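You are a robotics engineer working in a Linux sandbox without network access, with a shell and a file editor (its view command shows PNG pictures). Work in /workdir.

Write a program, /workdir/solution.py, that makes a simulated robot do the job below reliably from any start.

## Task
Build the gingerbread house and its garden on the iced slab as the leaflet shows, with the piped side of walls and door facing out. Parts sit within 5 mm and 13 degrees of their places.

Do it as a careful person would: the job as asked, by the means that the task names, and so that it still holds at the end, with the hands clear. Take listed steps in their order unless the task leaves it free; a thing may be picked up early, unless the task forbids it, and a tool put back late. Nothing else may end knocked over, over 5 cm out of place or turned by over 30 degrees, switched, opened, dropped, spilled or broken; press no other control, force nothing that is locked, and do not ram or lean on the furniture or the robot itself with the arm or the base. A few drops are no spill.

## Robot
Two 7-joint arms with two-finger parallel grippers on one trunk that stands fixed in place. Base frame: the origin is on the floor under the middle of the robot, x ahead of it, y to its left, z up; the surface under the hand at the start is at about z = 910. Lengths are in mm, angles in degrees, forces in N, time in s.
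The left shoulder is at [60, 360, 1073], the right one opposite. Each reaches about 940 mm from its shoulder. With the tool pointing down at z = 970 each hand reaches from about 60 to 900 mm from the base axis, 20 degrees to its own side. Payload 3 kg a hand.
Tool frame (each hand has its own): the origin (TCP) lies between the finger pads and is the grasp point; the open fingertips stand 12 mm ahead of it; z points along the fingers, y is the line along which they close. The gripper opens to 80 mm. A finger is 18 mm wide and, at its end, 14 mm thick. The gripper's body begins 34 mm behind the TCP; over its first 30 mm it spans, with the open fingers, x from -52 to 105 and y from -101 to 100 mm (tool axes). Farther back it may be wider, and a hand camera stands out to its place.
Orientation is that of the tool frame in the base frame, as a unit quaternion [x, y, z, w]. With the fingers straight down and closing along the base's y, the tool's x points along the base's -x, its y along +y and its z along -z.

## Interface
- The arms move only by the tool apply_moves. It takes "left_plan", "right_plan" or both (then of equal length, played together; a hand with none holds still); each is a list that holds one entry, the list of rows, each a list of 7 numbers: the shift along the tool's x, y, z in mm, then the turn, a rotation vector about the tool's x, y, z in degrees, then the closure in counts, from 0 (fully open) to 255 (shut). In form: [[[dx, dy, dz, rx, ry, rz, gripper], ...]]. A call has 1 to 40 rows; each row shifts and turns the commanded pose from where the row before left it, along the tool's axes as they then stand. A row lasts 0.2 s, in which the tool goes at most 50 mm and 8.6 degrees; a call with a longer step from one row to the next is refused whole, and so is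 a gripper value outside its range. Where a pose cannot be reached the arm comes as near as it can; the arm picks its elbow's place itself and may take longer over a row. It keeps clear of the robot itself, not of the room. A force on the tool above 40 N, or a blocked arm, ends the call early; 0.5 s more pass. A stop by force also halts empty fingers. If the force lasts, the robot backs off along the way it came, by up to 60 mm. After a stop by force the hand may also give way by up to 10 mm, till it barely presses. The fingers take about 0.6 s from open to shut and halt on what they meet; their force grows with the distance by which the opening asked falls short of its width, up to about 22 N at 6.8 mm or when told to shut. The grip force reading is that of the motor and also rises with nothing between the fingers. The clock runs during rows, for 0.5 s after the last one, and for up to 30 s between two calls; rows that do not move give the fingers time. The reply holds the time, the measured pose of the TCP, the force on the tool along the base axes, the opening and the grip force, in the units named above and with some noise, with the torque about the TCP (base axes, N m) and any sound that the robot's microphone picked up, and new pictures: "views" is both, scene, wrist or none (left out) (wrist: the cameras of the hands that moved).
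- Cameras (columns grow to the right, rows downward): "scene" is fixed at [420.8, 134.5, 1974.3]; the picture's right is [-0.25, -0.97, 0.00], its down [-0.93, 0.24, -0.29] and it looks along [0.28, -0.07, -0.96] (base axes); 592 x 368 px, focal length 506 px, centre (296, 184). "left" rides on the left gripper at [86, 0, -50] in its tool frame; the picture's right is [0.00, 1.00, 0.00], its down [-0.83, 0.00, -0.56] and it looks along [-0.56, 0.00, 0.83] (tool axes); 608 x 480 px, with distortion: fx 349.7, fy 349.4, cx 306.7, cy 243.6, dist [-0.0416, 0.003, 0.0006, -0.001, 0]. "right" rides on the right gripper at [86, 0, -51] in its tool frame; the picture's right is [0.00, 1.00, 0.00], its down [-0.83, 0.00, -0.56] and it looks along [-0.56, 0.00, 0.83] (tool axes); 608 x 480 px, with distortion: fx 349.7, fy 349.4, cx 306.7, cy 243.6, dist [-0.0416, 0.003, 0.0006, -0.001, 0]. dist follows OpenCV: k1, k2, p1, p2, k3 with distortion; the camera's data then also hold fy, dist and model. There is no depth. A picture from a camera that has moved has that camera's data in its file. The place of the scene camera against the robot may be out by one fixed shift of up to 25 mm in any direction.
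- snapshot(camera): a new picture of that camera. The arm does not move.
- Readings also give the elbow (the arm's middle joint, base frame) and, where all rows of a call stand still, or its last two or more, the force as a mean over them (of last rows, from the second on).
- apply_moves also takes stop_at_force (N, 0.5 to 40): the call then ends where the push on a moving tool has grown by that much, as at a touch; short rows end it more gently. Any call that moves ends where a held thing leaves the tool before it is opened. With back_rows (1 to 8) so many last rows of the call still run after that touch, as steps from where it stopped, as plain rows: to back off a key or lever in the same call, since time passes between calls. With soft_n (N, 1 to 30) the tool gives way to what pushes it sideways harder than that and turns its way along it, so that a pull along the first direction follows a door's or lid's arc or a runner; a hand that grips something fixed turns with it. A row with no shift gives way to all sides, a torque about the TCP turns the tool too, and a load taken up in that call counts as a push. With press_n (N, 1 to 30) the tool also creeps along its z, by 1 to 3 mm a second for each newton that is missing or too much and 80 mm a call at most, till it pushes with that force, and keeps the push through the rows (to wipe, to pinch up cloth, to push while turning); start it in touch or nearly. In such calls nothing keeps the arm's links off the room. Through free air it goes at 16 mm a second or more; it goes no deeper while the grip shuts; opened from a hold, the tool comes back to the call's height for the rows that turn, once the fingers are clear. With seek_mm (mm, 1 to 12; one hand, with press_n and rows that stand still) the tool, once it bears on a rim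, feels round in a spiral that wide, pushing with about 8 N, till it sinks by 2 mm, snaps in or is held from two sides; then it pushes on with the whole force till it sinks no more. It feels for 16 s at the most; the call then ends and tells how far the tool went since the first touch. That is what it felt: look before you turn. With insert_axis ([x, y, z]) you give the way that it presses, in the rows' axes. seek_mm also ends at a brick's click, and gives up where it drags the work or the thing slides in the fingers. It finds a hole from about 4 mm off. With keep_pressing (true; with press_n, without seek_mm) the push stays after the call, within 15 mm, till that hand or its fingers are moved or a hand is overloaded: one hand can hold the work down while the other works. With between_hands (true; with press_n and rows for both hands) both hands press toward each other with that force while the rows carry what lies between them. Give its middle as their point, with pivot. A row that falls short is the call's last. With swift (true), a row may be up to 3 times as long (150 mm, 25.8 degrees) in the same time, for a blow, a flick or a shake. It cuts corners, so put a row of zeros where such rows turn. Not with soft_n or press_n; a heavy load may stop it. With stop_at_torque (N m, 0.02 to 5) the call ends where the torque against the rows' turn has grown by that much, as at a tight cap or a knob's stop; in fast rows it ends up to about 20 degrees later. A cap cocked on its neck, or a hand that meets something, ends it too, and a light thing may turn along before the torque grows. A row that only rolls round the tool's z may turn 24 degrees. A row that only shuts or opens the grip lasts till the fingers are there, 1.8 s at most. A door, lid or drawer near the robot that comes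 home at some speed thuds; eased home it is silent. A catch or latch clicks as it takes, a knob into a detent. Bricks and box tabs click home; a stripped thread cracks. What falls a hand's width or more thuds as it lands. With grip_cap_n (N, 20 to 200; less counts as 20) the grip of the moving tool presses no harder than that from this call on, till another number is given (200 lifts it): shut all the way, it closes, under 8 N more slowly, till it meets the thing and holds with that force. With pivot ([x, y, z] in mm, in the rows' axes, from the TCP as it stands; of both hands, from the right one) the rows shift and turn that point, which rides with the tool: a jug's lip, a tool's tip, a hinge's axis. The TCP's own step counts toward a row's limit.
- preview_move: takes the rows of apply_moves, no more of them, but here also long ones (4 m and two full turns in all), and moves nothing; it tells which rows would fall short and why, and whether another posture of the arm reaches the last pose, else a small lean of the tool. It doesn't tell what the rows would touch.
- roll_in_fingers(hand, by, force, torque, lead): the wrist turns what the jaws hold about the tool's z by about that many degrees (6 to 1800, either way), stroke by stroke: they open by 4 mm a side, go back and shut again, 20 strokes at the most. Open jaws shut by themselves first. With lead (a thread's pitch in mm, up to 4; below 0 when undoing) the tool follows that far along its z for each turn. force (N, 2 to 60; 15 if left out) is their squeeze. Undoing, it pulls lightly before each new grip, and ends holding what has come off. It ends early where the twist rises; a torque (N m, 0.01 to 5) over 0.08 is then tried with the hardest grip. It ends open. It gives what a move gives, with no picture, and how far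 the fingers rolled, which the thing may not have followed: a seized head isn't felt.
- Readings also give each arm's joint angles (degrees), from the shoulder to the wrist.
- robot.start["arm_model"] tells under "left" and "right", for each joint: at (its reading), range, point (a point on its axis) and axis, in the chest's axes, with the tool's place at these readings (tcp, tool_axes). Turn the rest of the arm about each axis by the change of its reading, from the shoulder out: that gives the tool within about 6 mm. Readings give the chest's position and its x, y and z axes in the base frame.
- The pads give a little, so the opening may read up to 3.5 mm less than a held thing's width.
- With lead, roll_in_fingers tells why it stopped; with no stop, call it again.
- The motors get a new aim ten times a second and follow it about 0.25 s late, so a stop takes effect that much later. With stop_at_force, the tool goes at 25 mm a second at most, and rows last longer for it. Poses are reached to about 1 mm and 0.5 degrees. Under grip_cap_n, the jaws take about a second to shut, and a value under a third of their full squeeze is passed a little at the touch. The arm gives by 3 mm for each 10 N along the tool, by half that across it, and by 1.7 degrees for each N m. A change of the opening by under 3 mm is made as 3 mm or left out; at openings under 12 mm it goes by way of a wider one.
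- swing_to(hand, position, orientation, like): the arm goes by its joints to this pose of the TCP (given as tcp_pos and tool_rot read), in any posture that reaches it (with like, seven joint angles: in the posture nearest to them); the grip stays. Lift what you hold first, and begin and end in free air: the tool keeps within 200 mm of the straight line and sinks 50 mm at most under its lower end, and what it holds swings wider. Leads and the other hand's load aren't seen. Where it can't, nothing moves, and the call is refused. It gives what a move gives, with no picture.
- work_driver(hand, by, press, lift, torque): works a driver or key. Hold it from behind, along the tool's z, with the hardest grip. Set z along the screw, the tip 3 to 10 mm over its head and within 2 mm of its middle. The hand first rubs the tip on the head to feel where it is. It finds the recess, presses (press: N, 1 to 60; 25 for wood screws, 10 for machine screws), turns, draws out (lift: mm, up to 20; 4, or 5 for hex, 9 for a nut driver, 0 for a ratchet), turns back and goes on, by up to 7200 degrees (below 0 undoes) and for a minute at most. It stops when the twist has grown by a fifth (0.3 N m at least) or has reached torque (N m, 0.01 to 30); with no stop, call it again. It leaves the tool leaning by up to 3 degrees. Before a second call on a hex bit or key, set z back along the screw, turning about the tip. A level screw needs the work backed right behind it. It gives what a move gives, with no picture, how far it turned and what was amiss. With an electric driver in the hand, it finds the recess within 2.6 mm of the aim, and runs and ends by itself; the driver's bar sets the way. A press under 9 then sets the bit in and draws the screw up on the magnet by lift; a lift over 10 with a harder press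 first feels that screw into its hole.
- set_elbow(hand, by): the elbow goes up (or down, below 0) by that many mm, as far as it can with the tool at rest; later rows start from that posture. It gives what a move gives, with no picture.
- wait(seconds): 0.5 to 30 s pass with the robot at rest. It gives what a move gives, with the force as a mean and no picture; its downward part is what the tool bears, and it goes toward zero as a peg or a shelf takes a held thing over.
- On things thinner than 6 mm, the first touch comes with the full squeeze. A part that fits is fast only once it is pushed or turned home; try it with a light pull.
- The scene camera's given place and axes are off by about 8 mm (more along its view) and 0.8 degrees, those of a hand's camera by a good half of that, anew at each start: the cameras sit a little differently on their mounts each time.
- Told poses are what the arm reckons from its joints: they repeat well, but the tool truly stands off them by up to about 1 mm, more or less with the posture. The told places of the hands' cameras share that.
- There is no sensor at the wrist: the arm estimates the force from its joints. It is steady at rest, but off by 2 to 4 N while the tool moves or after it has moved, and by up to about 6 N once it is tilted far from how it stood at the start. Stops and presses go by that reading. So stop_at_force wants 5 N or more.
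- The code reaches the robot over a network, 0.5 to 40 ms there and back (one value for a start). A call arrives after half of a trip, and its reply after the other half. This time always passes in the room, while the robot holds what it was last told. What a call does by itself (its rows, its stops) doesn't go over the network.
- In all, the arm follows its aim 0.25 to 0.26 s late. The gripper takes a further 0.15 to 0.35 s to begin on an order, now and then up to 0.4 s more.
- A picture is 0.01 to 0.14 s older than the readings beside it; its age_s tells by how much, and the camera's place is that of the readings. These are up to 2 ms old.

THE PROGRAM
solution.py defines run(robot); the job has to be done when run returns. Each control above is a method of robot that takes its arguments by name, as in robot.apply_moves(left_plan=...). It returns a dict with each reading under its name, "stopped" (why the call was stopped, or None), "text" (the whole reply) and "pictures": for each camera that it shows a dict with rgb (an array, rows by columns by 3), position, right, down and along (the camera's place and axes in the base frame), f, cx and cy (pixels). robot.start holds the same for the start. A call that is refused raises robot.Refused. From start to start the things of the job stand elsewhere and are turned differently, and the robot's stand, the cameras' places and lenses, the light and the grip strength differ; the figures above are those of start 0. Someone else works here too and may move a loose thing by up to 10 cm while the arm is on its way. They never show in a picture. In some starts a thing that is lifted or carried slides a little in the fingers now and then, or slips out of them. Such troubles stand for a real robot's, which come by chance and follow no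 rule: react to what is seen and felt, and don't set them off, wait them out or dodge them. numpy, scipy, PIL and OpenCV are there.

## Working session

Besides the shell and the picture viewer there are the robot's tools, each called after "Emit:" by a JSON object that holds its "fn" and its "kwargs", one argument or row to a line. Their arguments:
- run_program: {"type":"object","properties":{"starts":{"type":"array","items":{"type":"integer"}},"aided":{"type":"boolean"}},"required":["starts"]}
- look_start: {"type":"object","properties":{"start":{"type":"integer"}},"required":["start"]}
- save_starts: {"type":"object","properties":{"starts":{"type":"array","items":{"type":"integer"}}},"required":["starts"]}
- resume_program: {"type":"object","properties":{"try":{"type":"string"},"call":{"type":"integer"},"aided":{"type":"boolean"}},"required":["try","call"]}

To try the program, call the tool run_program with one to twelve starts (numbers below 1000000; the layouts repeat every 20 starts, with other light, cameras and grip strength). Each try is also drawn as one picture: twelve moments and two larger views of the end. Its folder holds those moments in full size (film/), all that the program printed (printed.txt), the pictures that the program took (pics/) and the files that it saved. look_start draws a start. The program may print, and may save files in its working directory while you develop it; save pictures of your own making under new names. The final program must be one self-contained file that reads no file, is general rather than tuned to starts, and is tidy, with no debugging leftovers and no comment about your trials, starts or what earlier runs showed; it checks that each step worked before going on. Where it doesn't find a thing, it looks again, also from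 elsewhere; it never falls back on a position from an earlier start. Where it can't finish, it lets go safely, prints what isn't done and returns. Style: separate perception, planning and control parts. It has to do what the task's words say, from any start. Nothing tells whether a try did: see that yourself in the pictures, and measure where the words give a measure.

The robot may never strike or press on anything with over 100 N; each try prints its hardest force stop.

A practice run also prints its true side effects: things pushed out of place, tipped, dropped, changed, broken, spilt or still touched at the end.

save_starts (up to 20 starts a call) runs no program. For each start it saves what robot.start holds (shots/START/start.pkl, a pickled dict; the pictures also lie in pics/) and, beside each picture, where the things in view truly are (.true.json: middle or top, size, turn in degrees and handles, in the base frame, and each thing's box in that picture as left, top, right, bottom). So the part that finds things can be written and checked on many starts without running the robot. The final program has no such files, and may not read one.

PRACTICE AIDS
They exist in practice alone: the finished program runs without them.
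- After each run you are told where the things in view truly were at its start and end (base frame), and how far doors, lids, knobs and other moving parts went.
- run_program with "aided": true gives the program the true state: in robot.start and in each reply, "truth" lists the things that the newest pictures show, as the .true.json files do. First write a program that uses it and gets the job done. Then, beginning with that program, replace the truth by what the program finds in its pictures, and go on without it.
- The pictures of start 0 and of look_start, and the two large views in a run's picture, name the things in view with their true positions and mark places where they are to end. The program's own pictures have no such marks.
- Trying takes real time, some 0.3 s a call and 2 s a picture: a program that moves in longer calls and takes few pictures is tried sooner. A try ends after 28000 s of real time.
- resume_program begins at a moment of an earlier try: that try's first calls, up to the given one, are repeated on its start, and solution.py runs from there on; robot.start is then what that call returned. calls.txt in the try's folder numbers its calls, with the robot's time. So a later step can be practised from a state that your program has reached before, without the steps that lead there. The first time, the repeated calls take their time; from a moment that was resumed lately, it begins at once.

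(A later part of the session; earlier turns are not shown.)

```bash
cd /workdir/runs; ls -d 0[2-9]* | tr '\n' ' '; echo; for r in 029* 03*; do grep -E "plan .* g[3-9]\.|measured|=====|PRINT|IN PLACE" $r/log.txt | awk -v r=$r '/plan .* g[3-9]\./{if($0!~/gumdrop|roof|wafer/){p=4; s=$0; sub(/^\[[0-9]+ [0-9]+s\] */,"",s); gsub(/  */," ",s); gsub(/ c[0-9.]+ gap[0-9]+/,"",s); print r, substr(s,1,200)}; next} /=====/{p=0} p>0{p--; s=$0; sub(/.*in hand/,"     ih",s); sub(/ size.*/,"",s); gsub(/  */," ",s); if(p==3||p==0)print "   ", substr(s,1,110)}'; done | head -110
```

```text
020_start102 021_start102 022_start102 023_start122 023_start131 023_start139 024_start121 024_start123 024_start126 024_start128 025_start128 026_start128 027_start123 027_start129 027_start134 027_start135 027_start136 028_start140 028_start143 028_start144 028_start149 028_start155 029_start140 030_start140 031_start140 032_start140 033_start140 034_start144 035_start130 035_start132 035_start137 035_start138 035_start145 
035_start130 plan star gable | left g3.6 at[ -9.7 -50.06 33. ] z[ 0. 0. -1.] | left g3.6 at[ -9.7 -50.06 33. ] z[ 0.13 -0.41 -0.9 ] | right g0.2 at[ 0. 0. 72.] z[-0.59 0.7 -0.4 ] | right g0.2 at[ 0. 0. 72.] z[ 0. 
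     ih [-4.76 -0.69 -1.29 1.17 0.21 1.38] belief-truth [-0.48 -0.39 0.39]
     ih [-0.13 -0.08 0.59 0.1 -0.79 -0.1 ] belief-truth [-0.71 0.47 -0.01]
035_start130 plan left side wall | left g3.2 at[ 0. -5.63 53.89] z[ 0.06 -0.25 -0.97] | left g3.2 at[ 0. -5.63 53.89] z[-0.25 -0. -0.97]
     ih [-0.65 0.1 -0.51 -0.14 -0.01 -0.15] belief-truth [-0.09 -0.48 -0.43]
     ih [-0.1 -0.3 0.53 -0.01 -1.7 0.23] belief-truth [-1.17 0.68 -1.59]
035_start130 plan right side wall | left g3.2 at[ 0. -34.48 3.83] z[ 0.02 0.27 -0.96] | left g3.2 at[ 0. -34.48 3.83] z[-0.12 -0.76 -0.64] | right g0.0 at[ 0. 0. 43.] z[-0.1 0.49 -0.86] | right g0.0 at[ 0. 0. 43.]
     ih [0. 0. 0. 0. 0. 0.] belief-truth [-159.12 -1.39 61.68]
035_start130 plan door | left g3.0 at[-7.5 0. 27. ] z[ 0.26 0.06 -0.96] | left g3.0 at[-7.5 0. 27. ] z[ 0.26 0. -0.97]
     ih [ 0.23 -0.02 -1.18 0.07 -1.44 -0.14] belief-truth [-0.14 0.35 0.68]
     ih [ 0.08 -0. -0.95 -0. -1.63 -0. ] belief-truth [-0.3 0.4 0.12]
035_start130 plan green tree | right g5.3 at[-12.56 0. 38.09] z[ 0.5 -0.5 -0.71] | right g5.3 at[-12.56 0. 38.09] z[ 0.71 0.01 -0.71]
    [929 369s] PRINT Setback (set in the green tree): the fingers find no hold on it.
035_start130 plan green tree | right g5.3 at[-12.56 0. 38.06] z[ 0.31 -0.64 -0.71] | right g5.3 at[-12.56 0. 38.06] z[ 0.71 0.01 -0.7 ]
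    [958 398s] PRINT Setback (set in the green tree): it is no longer where it was.
035_start130 plan green tree | right g5.3 at[-12.56 0. 38.09] z[ 0.32 -0.63 -0.71] | right g5.3 at[-12.56 0. 38.09] z[ 0.71 0.01 -0.71]
    [1003 436s] PRINT Setback (set in the green tree): the fingers find no hold on it.
035_start130 plan green tree | right g5.3 at[12.54 0. 38.16] z[ 0.09 -0.7 -0.71] | right g5.3 at[12.54 0. 38.16] z[ 0.71 0.01 -0.71]
    [1047 460s] PRINT Setback (set in the green tree): the fingers find no hold on it.
035_start130 plan green tree | right g5.3 at[-12.56 0. 38.07] z[ 0.1 -0.7 -0.71] | right g5.3 at[-12.56 0. 38.07] z[ 0.71 0.01 -0.7 ]
    [1215 523s] PRINT Setback (set in the green gumdrop): the fingers find no hold on it.
035_start130 plan green tree | right g5.3 at[12.54 0. 38.17] z[ 0.3 -0.64 -0.71] | right g5.3 at[12.54 0. 38.17] z[ 0.7 0.01 -0.71]
    [1259 547s] PRINT Setback (set in the green gumdrop): the fingers find no hold on it.
035_start130 plan green tree | right g5.3 at[12.54 0. 38.16] z[ 0.32 -0.63 -0.71] | right g5.3 at[12.54 0. 38.16] z[ 0.7 0.01 -0.71]
    [1305 572s] PRINT Setback (set in the green gumdrop): the fingers find no hold on it.
035_start130 plan green tree | right g5.3 at[12.54 0. 38.15] z[ 0.31 -0.64 -0.71] | right g5.3 at[12.54 0. 38.15] z[ 0.71 0.01 -0.71]
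    [1399 618s] PRINT Setback (check the house): the fingers find no hold on it.
035_start130 plan green tree | right g5.3 at[12.54 0. 38.16] z[ 0.25 -0.66 -0.71] | right g5.3 at[12.54 0. 38.16] z[ 0.71 0.01 -0.71]
    [1438 645s] PRINT Setback (check the house): the fingers find no hold on it.
035_start130 plan green tree | right g5.3 at[12.54 0. 38.15] z[ 0.42 -0.57 -0.71] | right g5.3 at[12.54 0. 38.15] z[ 0.71 0.01 -0.71]
    [1475 670s] PRINT Setback (check the house): the fingers find no hold on it.
035_start130 plan green tree | right g5.3 at[-12.54 0. 38.19] z[ 0.55 -0.44 -0.71] | right g5.3 at[-12.54 0. 38.19] z[ 0.7 0.01 -0.71]
    [1514 695s] PRINT Setback (check the house): the fingers find no hold on it.
035_start130 plan green tree | right g5.3 at[-12.54 0. 38.16] z[ 0.58 -0.41 -0.71] | right g5.3 at[-12.54 0. 38.16] z[ 0.7 0.01 -0.71]
    [1581 725s] PRINT Setback (set in the right fence): the fingers find no hold on it.
035_start132 plan door | left g3.0 at[-7.5 0. 27. ] z[ 0.26 -0.02 -0.97] | left g3.0 at[-7.5 0. 27. ] z[ 0.26 -0.01 -0.97]
    [433 149s] PRINT Setback (lowering the door): forced drop.
035_start132 plan door | left g3.8 at[11.65 5.53 25. ] z[ 0.01 0.26 -0.97] | left g3.8 at[11.65 5.53 25. ] z[-0.23 0.13 -0.96]
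    [1172 989s] PRINT Setback (set in the green tree): no hand can take it to its place.
035_start132 plan door | left g3.8 at[11.69 0. 9.45] z[-0.14 -0.22 -0.97] | left g3.8 at[11.69 0. 9.45] z[-0.23 0.14 -0.96]
035_start132 plan door | left g3.8 at[11.6 0. 9.63] z[-0.22 0.13 -0.97] | left g3.8 at[11.6 0. 9.63] z[-0.22 0.13 -0.97]
    [1376 1194s] PRINT Setback (set in the red gumdrop): the fingers find no hold on it.
035_start132 plan door | left g4.4 at[12.59 0. 25.84] z[-0.44 0.25 -0.87] | left g4.4 at[12.59 0. 25.84] z[-0.5 0. -0.87]
035_start132 plan door | left g3.8 at[11.47 5.88 25. ] z[-0.01 0.26 -0.97] | left g3.8 at[11.47 5.88 25. ] z[-0.2 0.12 -0.97]
035_start132 plan door | left g3.8 at[11.52 5.8 25. ] z[-0.22 0.13 -0.97] | left g3.8 at[11.52 5.8 25. ] z[-0.21 0.12 -0.97]
    [1470 1249s] PRINT Setback (set in the red gumdrop): no hand can take it to its place.
035_start137 plan door | left g3.0 at[-7.5 0. 27. ] z[ 0.26 -0.04 -0.97] | left g3.0 at[-7.5 0. 27. ] z[ 0.26 0. -0.97]
    [496 126s] PRINT Setback (lowering the door): forced drop.
035_start137 plan door | left g3.8 at[-11.7 -5.42 25. ] z[ 0.01 -0.26 -0.97] | left g3.8 at[-11.7 -5.42 25. ] z[-0.27 -0. -0.96]
035_start137 plan door | right g5.3 at[-12.56 0. 26.08] z[ 0. 0.71 -0.71] | right g5.3 at[-12.56 0. 26.08] z[ 0.71 0. -0.7 ]
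     ih [2.67 0.13 4.07 0.4 3.16 0.27] belief-truth [ 0.15 -0.07 -0.19]
     ih [2.7 0. 3.96 0. 3.27 0. ] belief-truth [-0.3 0.12 2.8 ]
035_start137 plan door | left g3.6 at[-9.7 0. 3.92] z[ 0. -0. -1.] | left g3.6 at[-9.7 0. 3.92] z[-0.33 -0.55 -0.77] | right g2.7 at[-6. 0. 31.] z[-0.05 0.64 -0.76] | right g2.7 at[-6. 0. 31.] z[ 0.26 0. -0.97]
     ih [-0.94 -0.05 0.22 -0.07 0.07 -0.15] belief-truth [-0.24 -0.36 0.46]
    [749 280s] PRINT FAILED set in the door
035_start138 plan door | left g3.0 at[-7.5 0. 27. ] z[ 0.26 -0.02 -0.96] | left g3.0 at[-7.5 0. 27. ] z[ 0.26 -0. -0.97]
     ih [ 0.02 -0.25 -0.87 0.02 -0.57 -0. ] belief-truth [-0.12 -0.59 0.6 ]
     ih [ 0.24 0. -0.89 0. -0.41 -0. ] belief-truth [ 0.49 -0.94 0.51]
035_start138 plan green tree | left g3.8 at[-10.58 0. 20.37] z[-0.03 -0.26 -0.97] | left g3.8 at[-10.58 0. 20.37] z[-0.1 0.03 -0.99]
    [1225 636s] PRINT Setback (check the house): no hand can take it to its place.
035_start138 plan green tree | right g5.3 at[-12.54 0. 38.15] z[ 0.68 -0.19 -0.71] | right g5.3 at[-12.54 0. 38.15] z[ 0.71 -0.01 -0.71]
    [1263 662s] PRINT Setback (check the house): the fingers find no hold on it.
035_start138 plan green tree | right g5.3 at[-12.55 0. 38.14] z[ 0.65 -0.27 -0.71] | right g5.3 at[-12.55 0. 38.14] z[ 0.71 -0.01 -0.71]
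    [1301 686s] PRINT Setback (check the house): the fingers find no hold on it.
035_start138 plan green tree | right g5.3 at[12.53 0. 38.23] z[ 0.66 -0.27 -0.71] | right g5.3 at[12.53 0. 38.23] z[ 0.7 -0.01 -0.71]
    [1335 712s] TEXT ['stopped in row 1 (right hand): the held thing left the tool; the commanded pose is now the 
035_start138 plan green tree | right g5.3 at[12.52 0. 38.29] z[ 0.69 -0.16 -0.71] | right g5.3 at[12.52 0. 38.29] z[ 0.7 -0.04 -0.72]
    [1565 766s] PRINT Setback (check all parts): the fingers find no hold on it.
035_start138 plan green tree | right g5.3 at[-12.55 0. 38.11] z[ 0.7 -0.11 -0.71] | right g5.3 at[-12.55 0. 38.11] z[ 0.71 -0.04 -0.71]
    [1620 800s] PRINT Setback (check all parts): the fingers find no hold on it.
035_start138 plan green tree | right g5.3 at[12.52 0. 38.27] z[ 0.68 -0.21 -0.71] | right g5.3 at[12.52 0. 38.27] z[ 0.7 -0.05 -0.72]
    [1655 828s] TEXT ['stopped in row 1 (right hand): the held thing left the tool; the commanded pose is now the 
035_start138 plan green tree | right g5.3 at[12.54 0. 38.16] z[ 0.7 -0.08 -0.71] | right g5.3 at[12.54 0. 38.16] z[ 0.7 -0.08 -0.71]
    [1707 871s] TEXT ['stopped in row 1 (right hand): the held thing left the tool; the commanded pose is now the 
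035_start145 plan door | left g3.0 at[-7.5 0. 27. ] z[ 0.26 -0. -0.97] | left g3.0 at[-7.5 0. 27. ] z[ 0.26 0. -0.97]
    [426 124s] PRINT Setback (lowering the door): forced drop.
035_start145 plan door | left g3.2 at[ 0. -2.19 -0.42] z[ 0.07 0.26 -0.96] | left g3.2 at[ 0. -2.19 -0.42] z[-0.33 -0.93 0.14] | right g3.0 at[-7.5 0. 27. ] z[ 0.11 0.86 -0.5 ] | right g3.0 at[-7.5 0. 27. ] z[ 0.2
     ih [ 2.13 0.45 -0.04 -0.52 -2.13 0.03] belief-truth [-2.45 -2.93 10.17]
035_start145 plan door | left g3.2 at[ 0. -1.72 -0.13] z[ 0.11 0.26 -0.96] | left g3.2 at[ 0. -1.72 -0.13] z[-0.34 -0.92 0.19] | right g3.0 at[-7.5 0. 27. ] z[ 0.11 0.86 -0.5 ] | right g3.0 at[-7.5 0. 27. ] z[ 0.2
     ih [0.57 0.35 1.98 0.28 4.81 0.2 ] belief-truth [-4.25 -6.89 8.6 ]
035_start145 plan door | left g3.2 at[ 0. -1.67 -0.1 ] z[ 0.1 0.25 -0.96] | left g3.2 at[ 0. -1.67 -0.1 ] z[-0.34 -0.92 0.2 ] | right g3.0 at[-7.5 0. 27. ] z[ 0.11 0.86 -0.5 ] | right g3.0 at[-7.5 0. 27. ] z[ 0.26
     ih [-0.87 0.57 1.29 -0.02 4. -0.28] belief-truth [-3.33 -5.13 10.28]
    [646 280s] PRINT FAILED set in the doorgrep: 029_start140/log.txt: No such file or directory
grep: 030_start140/log.txt: No such file or directory
grep: 031_start140/log.txt: No such file or directory
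grep: 032_start140/log.txt: No such file or directory
grep: 033_start140/log.txt: No such file or directory
```

```bash
cd /workdir/runs; for r in 0[23]*; do [ -f $r/log.txt ] && grep -E "plan [a-z ]+\|.*\|.*\|.*\|" $r/log.txt | sed -E 's/  */ /g; s/ c[0-9.]+//g; s/ z\[[^]]*\]//g' | awk -v r=$r '{print r, $0}' | cut -c1-190; done | head -40; cat ../w/bench0.txt | wc -l
```

```text
024_start123 [142 74s] plan plain gable | left g1.3 gap25 at[ 0. -20. 66.] | left g1.3 gap25 at[ 0. -20. 66.] | right g2.6 gap25 at[ 0. 20. 66.] | right g2.6 gap25 at[ 0. 20. 66.]
024_start126 [420 129s] plan chimney | right g3.0 gap40 at[5.9 0. 2.9] | right g3.0 gap40 at[5.9 0. 2.9] | left g0.2 gap40 at[ 0. 0. 92.] | left g0.2 gap40 at[ 0. 0. 92.]
035_start130 [336 181s] plan star gable | left g3.6 gap80 at[ -9.7 -50.06 33. ] | left g3.6 gap80 at[ -9.7 -50.06 33. ] | right g0.2 gap25 at[ 0. 0. 72.] | right g0.2 gap25 at[ 0. 0. 72.]
035_start130 [474 226s] plan right side wall | left g3.2 gap25 at[ 0. -34.48 3.83] | left g3.2 gap25 at[ 0. -34.48 3.83] | right g0.0 gap25 at[ 0. 0. 43.] | right g0.0 gap25 at[ 0. 0. 43.]
035_start137 [714 266s] plan door | left g3.6 gap50 at[-9.7 0. 3.92] | left g3.6 gap50 at[-9.7 0. 3.92] | right g2.7 gap50 at[-6. 0. 31.] | right g2.7 gap50 at[-6. 0. 31.]
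035_start145 [461 161s] plan door | left g3.2 gap25 at[ 0. -2.19 -0.42] | left g3.2 gap25 at[ 0. -2.19 -0.42] | right g3.0 gap50 at[-7.5 0. 27. ] | right g3.0 gap50 at[-7.5 0. 27. ]
035_start145 [532 212s] plan door | left g3.2 gap25 at[ 0. -1.72 -0.13] | left g3.2 gap25 at[ 0. -1.72 -0.13] | right g3.0 gap50 at[-7.5 0. 27. ] | right g3.0 gap50 at[-7.5 0. 27. ]
035_start145 [604 266s] plan door | left g3.2 gap25 at[ 0. -1.67 -0.1 ] | left g3.2 gap25 at[ 0. -1.67 -0.1 ] | right g3.0 gap50 at[-7.5 0. 27. ] | right g3.0 gap50 at[-7.5 0. 27. ]
17
```

```bash
cd /workdir/runs; f(){ awk -v a=$2 -v b=$3 '$1>=a && $1<=b' $1/moves.txt | sed -E 's/\[[^]]*\]//; s/\[[^]]*\]//; s/  */ /g; s/\[[-0-9 ]*\] *$//' | awk '{k=$2" "$(NF-1); if(k!=last) print; last=k}' | tr '\n' ';' | cut -c1-1200; echo; echo; }; f 024_start123 145 185; f 024_start126 423 465; f 035_start130 340 380; f 035_start145 464 500; f 035_start137 718 728
```

```text
145 left 1 [-0.1 0.5 0. ] 25.5 0.1 ;149 left 1 [-1.2 0.2 1.4] 6.6 22.0 ;154 right 2 [0.2 0.8 2.8] 80.1 0.0 ;155 left 25 [ 1.3 1.9 -1.2] 6.6 22.2 ;156 right 18 [-1. -2.6 3.2] 80.1 0.0 ;157 right 1 [-0.7 -2.2 2.6] 25.2 0.0 ;167 right 1 [-2. 0.3 2.6] 6.0 21.8 ;170 left 1 [ 0.7 1. -0.6] 12.0 0.0 ;172 left 1 [ 0.7 1. -0.6] 24.9 0.2 ;177 right 24 [-0.1 0.2 1.4] 6.0 22.0 ;179 left 20 [-1.1 1.8 0.1] 24.9 0.0 ;180 left 1 [-0.8 1.9 0.5] 79.8 0.1 ;182 right 27 [-0.6 0. 1.6] 6.0 21.7 ;183 left 2 [0.1 1.6 0.8] 79.8 0.1 ;


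423 right 1 [0.4 0.2 1.1] 40.0 0.1 ;427 right 1 [ 0.4 -1.8 0.9] 20.8 19.0 ;432 left 2 [-2.9 -0.8 0.8] 79.6 0.0 ;433 right 19 [0.9 0.5 0.1] 20.8 18.8 ;434 left 18 [-3.3 0.6 0.6] 79.6 0.1 ;435 left 1 [-3.3 0.7 0.5] 40.0 0.0 ;445 left 1 [-3. 0.3 2.7] 21.0 19.6 ;448 right 1 [ 0.6 0.3 -0.2] 26.6 0.0 ;450 right 1 [ 0.6 0.2 -0.1] 39.6 0.0 ;455 left 25 [-2.2 -1.9 -0.1] 21.2 20.1 ;457 right 15 [0.7 0.7 0.3] 39.6 0.0 ;458 right 1 [0.7 0.7 0.3] 79.6 0.1 ;461 left 43 [-3.1 -1.1 2. ] 21.2 20.6 ;462 right 2 [0.4 2.7 0.6] 79.6 0.2 ;465 left 5 [-3.1 0.3 1.5] 21.2 20.6 ;


340 left 4 [1.2 1.1 1.6] 79.9 0.1 ;342 left 1 [3.1 1. 3.3] 67.3 16.0 ;345 left 6 [ 1.1 0.2 -2.3] 66.2 17.3 ;347 right 20 [-0.7 -1. 1. ] 79.9 0.0 ;348 left 26 [2. 1.9 1. ] 66.2 17.2 ;349 right 18 [-2.5 -0.8 0.7] 79.9 0.0 ;350 right 1 [-2.5 -0.8 0.8] 25.6 0.1 ;360 right 1 [-2.6 -0.6 1. ] 6.8 19.4 ;363 left 1 [1. 1.4 1. ] 70.9 0.1 ;365 left 1 [1.1 1.9 1.1] 79.9 0.0 ;369 right 20 [-0.8 -1. 0.6] 6.5 19.5 ;371 left 15 [ 2.5 3.2 -0.4] 79.9 0.1 ;373 right 24 [-0.5 -1.1 1.5] 6.5 19.7 ;374 left 2 [3.3 2.8 0.2] 79.9 0.1 ;377 right 5 [-0.3 -0.1 1.5] 6.5 19.6 ;


464 left 1 [-0.2 2.8 0.9] 25.0 0.1 ;468 left 1 [0.2 0.7 2.6] 5.9 20.8 ;473 right 2 [ 0.4 2.6 -0.4] 80.0 0.0 ;474 left 31 [ 0.1 0.5 -1.7] 5.9 20.5 ;475 right 18 [1.2 3.4 0. ] 80.0 0.1 ;476 right 1 [1.4 3.4 0. ] 50.1 0.1 ;485 right 9 [-0.9 -1.5 -4.9] 50.8 3.7 ;486 right 1 [ 0.5 -1.9 0.6] 48.6 20.4 ;489 right 1 [-1. 0.5 0.1] 44.5 25.4 ;490 right 1 [-1.1 2. 1.2] 41.6 25.0 ;491 right 1 [-0.8 2.4 2.2] 41.7 25.4 ;492 right 1 [ 0.8 2.4 -0.1] 49.7 0.1 ;496 left 1 [ 1.3 1.4 -1.8] 5.9 20.5 ;498 right 19 [ 1.1 2.9 -0.7] 49.7 0.1 ;499 left 32 [-1.8 2.3 -0.1] 5.9 21.1 ;


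718 left 1 [-1. -0.2 0.4] 49.7 0.1 ;721 left 1 [-1.1 -0.2 1.4] 30.2 18.1 ;726 right 20 [ 0.7 0.2 -0.6] 79.9 0.1 ;727 left 14 [-3.2 1.9 -1.6] 30.2 18.2 ;728 right 18 [-1.9 -1.4 0.4] 79.9 0.1 ;
```

```bash
cd /workdir/runs; grep -il "broken\|dent\|crush" 0[23]*/printed.txt 0[23]*/calls.txt 2>/dev/null; cat 024_start123/printed.txt | head -5; tail -3 024_start123/calls.txt; grep -h "opening .* 0 " 02[78]*/log.txt | awk '{print $6, $7}' | awk '{printf "%.0f ", $2}' | cut -c1-700; echo; for r in 027_start134 028_start143 028_start149 028_start155 023_start122; do grep -E "=====|opening .* 0 " $r/log.txt | awk '/=====/{n=$NF; next} {printf "%s %.1f/%.0f; ", n, $6, $7}'; echo; done
```

```text
10 prints; FAILED ['Setback (lowering the right side wall): the left arm did not arrive (out of reach).']
348 584.6 s apply_moves
349 585.3 s apply_moves
350 587.4 s apply_moves
22 21 22 22 22 22 22 22 22 22 22 21 24 24 24 24 16 16 16 17 24 24 24 16 22 22 21 22 18 19 19 16 22 22 22 18 24 25 19 30 20 20 19 18 18 23 23 27 19 23 24 24 20 23 19 18 17 17 22 22 23 17 35 33 37 36 19 18 20 20 20 35 37 19 32 33 34 34 18 18 17 18 23 32 34 18 31 32 32 28 17 20 19 19 20 21 31 21 18 33 34 33 19 17 19 18 32 32 34 17 32 33 33 33 18 18 18 17 31 30 17 18 

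gable 6.5/22; gable 6.5/22; wall 6.8/21; wall 6.8/22; chimney 21.3/18; door 31.1/19; panel 16.5/19; panel 16.5/16; tree 6.8/22; tree 6.8/22; fence 6.8/22; fence 57.8/18; 
gable 6.0/32; gable 6.0/33; wall 6.6/34; wall 6.6/34; chimney 21.6/18; door 30.9/18; panel 16.5/17; panel 16.5/18; tree 6.6/23; tree 6.0/32; fence 6.6/34; fence 57.9/18; 
gable 5.9/18; gable 6.2/33; wall 6.8/34; wall 6.8/33; chimney 21.1/19; door 31.0/17; panel 16.4/19; panel 16.4/18; tree 6.5/32; tree 6.2/32; fence 6.5/34; fence 58.0/17; 
gable 6.5/32; gable 6.5/33; wall 6.8/33; wall 6.8/33; chimney 21.1/18; door 31.0/18; panel 16.5/18; panel 16.5/17; tree 6.1/31; tree 6.1/30; fence 58.0/17; fence 58.2/18; 
gable 6.5/24; gable 6.5/23; wall 6.8/24; wall 6.8/23; chimney 21.3/18; door 30.9/18; panel 16.4/17; panel 16.4/18; tree 6.8/23; tree 6.8/23; fence 6.8/22; fence 58.2/17; 
```

```bash
cd /workdir/w; cat mc.py; ls drops* | head; cat bench0.txt | cut -c1-7 | sort | uniq -c
```

```text
"mc.py gen seed n : drops with MuJoCo -> drops/*.pkl ;  mc.py plan files : the recovery logic on them"
from t14 import *
import mujoco,os
def physics(w,part,vel=(0,0,0),spin=(0,0,0),T=2.5):
    assets=[];bodies=[]
    def geoms(t,pose):
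        out=''
        for c,k in itertools.compress(t.shape.pieces,t.shape.solid):
            if c=='dark' or np.linalg.norm(apply(t.pose,k).mean(0)-part.middle)>420: continue
            n=f'm{len(assets)}';assets.append(f'<mesh name="{n}" vertex="{" ".join(f"{x/1000:.6f}" for x in apply(pose,k).ravel())}"/>')
            out+=f'<geom type="mesh" mesh="{n}"/>'
        return out
    static=''.join(geoms(t,t.pose) for t in w.scene(part))
    q=Rotation.from_matrix(part.pose[:3,:3]).as_quat()[[3,0,1,2]]
    xml=f'''<mujoco><option timestep="0.0005" cone="elliptic" integrator="implicitfast"/><default><geom friction="0.6 0.002 0.0003" condim="6" solref="0.004 0.7" density="900"/></default>
    <worldbody><geom type="plane" size="3 3 1" pos="0 0 0.91"/>{static}<body pos="{' '.join(map(str,part.pose[:3,3]/1000))}" quat="{' '.join(map(str,q))}"><freejoint/>{geoms(part,np.eye(4))}</body></worldbody><asset>{''.join(assets)}</asset></mujoco>'''
    m=mujoco.MjModel.from_xml_string(xml);d=mujoco.MjData(m);d.qvel[:3]=np.array(vel)/1000;d.qvel[3:]=spin
    for k in range(int(T/.05)):
        mujoco.mj_step(m,d,100)
        if k>5 and np.abs(d.qvel).max()<.003: break
    P=shift(*d.qpos[:3]*1000);P[:3,:3]=Rotation.from_quat(d.qpos[[4,5,6,3]]).as_matrix();return P
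def dump(w): return {t.name:(t.local,t.carrier.name if t.carrier else None) for t in [w.slab,w.rack,w.board,w.backdrop,*w.parts]}
def undump(d):
    w=World();names={t.name:t for t in [w.slab,w.rack,w.board,w.backdrop,*w.parts]}
    for n,(p,c) in d.items(): names[n].local,names[n].carrier=p,names.get(c)
    return w
def gen(i,n):
    rng=np.random.default_rng(i);w,arms=world_true(i);wf=w.parts[8]
    for p in w.parts[11:14]:
        p.forget()
        for _ in range(500):
            pose=settled(p,shift(rng.uniform(500,880),rng.uniform(-520,-60)+w.slab.middle[1],1000),[w.board])
            if clearance(p,pose,w.scene(p))>2.5 and clearance(p,pose,[t for t in w.scene(p) if t is not w.board])>15 and not in_slabs_way(w,apply(pose,p.shape.corners)) and pose[1,3]>-540: break
        p.pose=pose
    if in_slabs_way(w,apply(wf.pose,wf.shape.corners)):
        wf.pose=shift(z=-1)@plan(w,arms,wf,parking_for(w,wf,wf.kind.rests[0],True))[-1].part
    drawn(w,arms,[])
    for k,p in enumerate(w.parts):
        pl=plan(w,arms,p,seat_of(w,p))
        if pl and len(pl)==2:
            a,b=pl;home=p.carrier,p.local
            pts=np.vstack([hand_points(a.grip.width),apply(inverse(a.grip.pose),p.shape.cloud)])
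            path=route(a.arm.shoulder,shift(z=HOVER)@a.tool,shift(*(p.stages[0]+HOVER*UP))@b.tool,pts,HeightMap(w.scene(p)+[w.backdrop],14,TABLE+50))
            s=np.r_[0,np.cumsum([stride(x,y) for x,y in itertools.pairwise(path)])]
            for j in range(n):
                m=min(np.searchsorted(s,rng.uniform(40,s[-1])),len(path)-2);v=unit((path[m+1]-path[m])[:3,3])*100
                p.carrier=None;p.pose=path[m]@inverse(a.grip.pose);h=p.middle
                p.pose=physics(w,p,v,rng.normal(0,.7,3))
                pickle.dump(dict(i=i,k=k,world=dump(w),start=h),open(f'drops/{i:02d}_{k:02d}_{j}.pkl','wb'))
        elif not pl: print('no plan',i,p.name)
        p.carrier=w.slab;p.local=p.seat
class Mock:
    def __getattr__(s,n): return lambda *a,**k: None
def recover(f,verbose=False):
    d=pickle.load(open(f,'rb'));w=undump(d['world']);p=w.parts[d['k']];o=[];t=time.time()
    arms=[]
    for s in('left','right'):
        a=Mock();a.side=s;a.shoulder=np.array([60,360 if s=='left' else -360,1073.]);a.pose=np.eye(4);a.hand=Thing('hand',hand_shape(80),pose=np.eye(4));arms.append(a)
    b=Builder.__new__(Builder);b.world=w;b.rig=Mock();b.rig.arms=arms;b.rig.heights=lambda m:HeightMap(w.scene()+[w.backdrop],m,TABLE+50);b.rig.world=w
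    b.finder=Mock();b.finder.world=w;b.finder.rig=b.rig;last={q:q.pose for q in w.parts}
    def locate(q):
        if not np.allclose(last[q],q.pose) and q.carrier is None:
            o.append(f'({q.name.split()[-1] if q is not p else ""}{(q.middle-apply(last[q],q.shape.middle))[:2].round().astype(int)})')
            q.pose=last[q]=physics(w,q)
        return [1]
    b.finder.locate=locate
    def set_in(s): o.append('in:'+show([s.source,*s.handover,s.target]));s.part.carrier,s.part.local=w.slab,s.part.seat
    def set_down(s,h): o.append('park:'+show([s.source,*s.handover,s.target]));s.part.carrier,s.part.local=None,h.part
    Carry.pick=Carry.put_back=lambda *a:None;Insertion.set_in=set_in;Carry.set_down=set_down
    where=apply(inverse(w.slab.pose),p.middle).round().astype(int);tilt=angle_between(p.pose[:3,2],UP),angle_between(p.pose[:3,0],UP)
    res='LOOP'
    for _ in range(2):
        try: b.install(p);res='ok';break
        except Setback as e:
            if 'as it lies' in str(e): res='STUCK';break
    print(res,os.path.basename(f)[:-4],p.name,where,f'z{tilt[0]:.0f} x{tilt[1]:.0f}',*o,f'{time.time()-t:.0f}s',flush=True)
if __name__=='__main__':
    if sys.argv[1]=='gen':
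        os.makedirs('drops',exist_ok=True)
        for i in sys.argv[3:]: gen(int(i),int(sys.argv[2]))
    else:
        for f in sys.argv[2:]: recover(f if '/' in f else f'drops/{f}.pkl')
00_00_0.pkl
00_00_1.pkl
00_01_0.pkl
00_01_1.pkl
00_02_0.pkl
00_02_1.pkl
00_03_0.pkl
00_03_1.pkl
00_04_0.pkl
00_04_1.pkl
      4 FALSE? 
     29 ok     
```

```bash
cd /workdir/w; cat bench0.txt | cut -c1-7 | sort | uniq -c; grep -v "^ok" bench0.txt | cut -c1-200; pgrep -fa bench.py | head -3; ls e*.py | tail -5
```

```text
      6 FALSE? 
     51 ok     
FALSE? 027_start129 181 green gumdrop err nan sup [0.97] None up [ 0.01 -0.01  1.  ] 1s
FALSE? 028_start140 205 green gumdrop err nan sup [0.74 0.72] None up [0.08 0.02 1.  ] 5s
FALSE? 028_start140 214 green gumdrop err nan sup [0.78] None up [0.02 0.07 1.  ] 1s
FALSE? 035_start130 161 right side wall err nan sup [0.1  0.   0.71] None up [-0.09  0.99  0.07] 14s
FALSE? 035_start130 303 green tree err nan sup [0.12 0.77] None up [-1.  0.  0.] 25s
FALSE? 035_start130 401 yellow gumdrop err nan sup [0.81] None up [0.06 0.03 1.  ] 2s
e5.py
e6.py
e7.py
e8.py
e9.py
```

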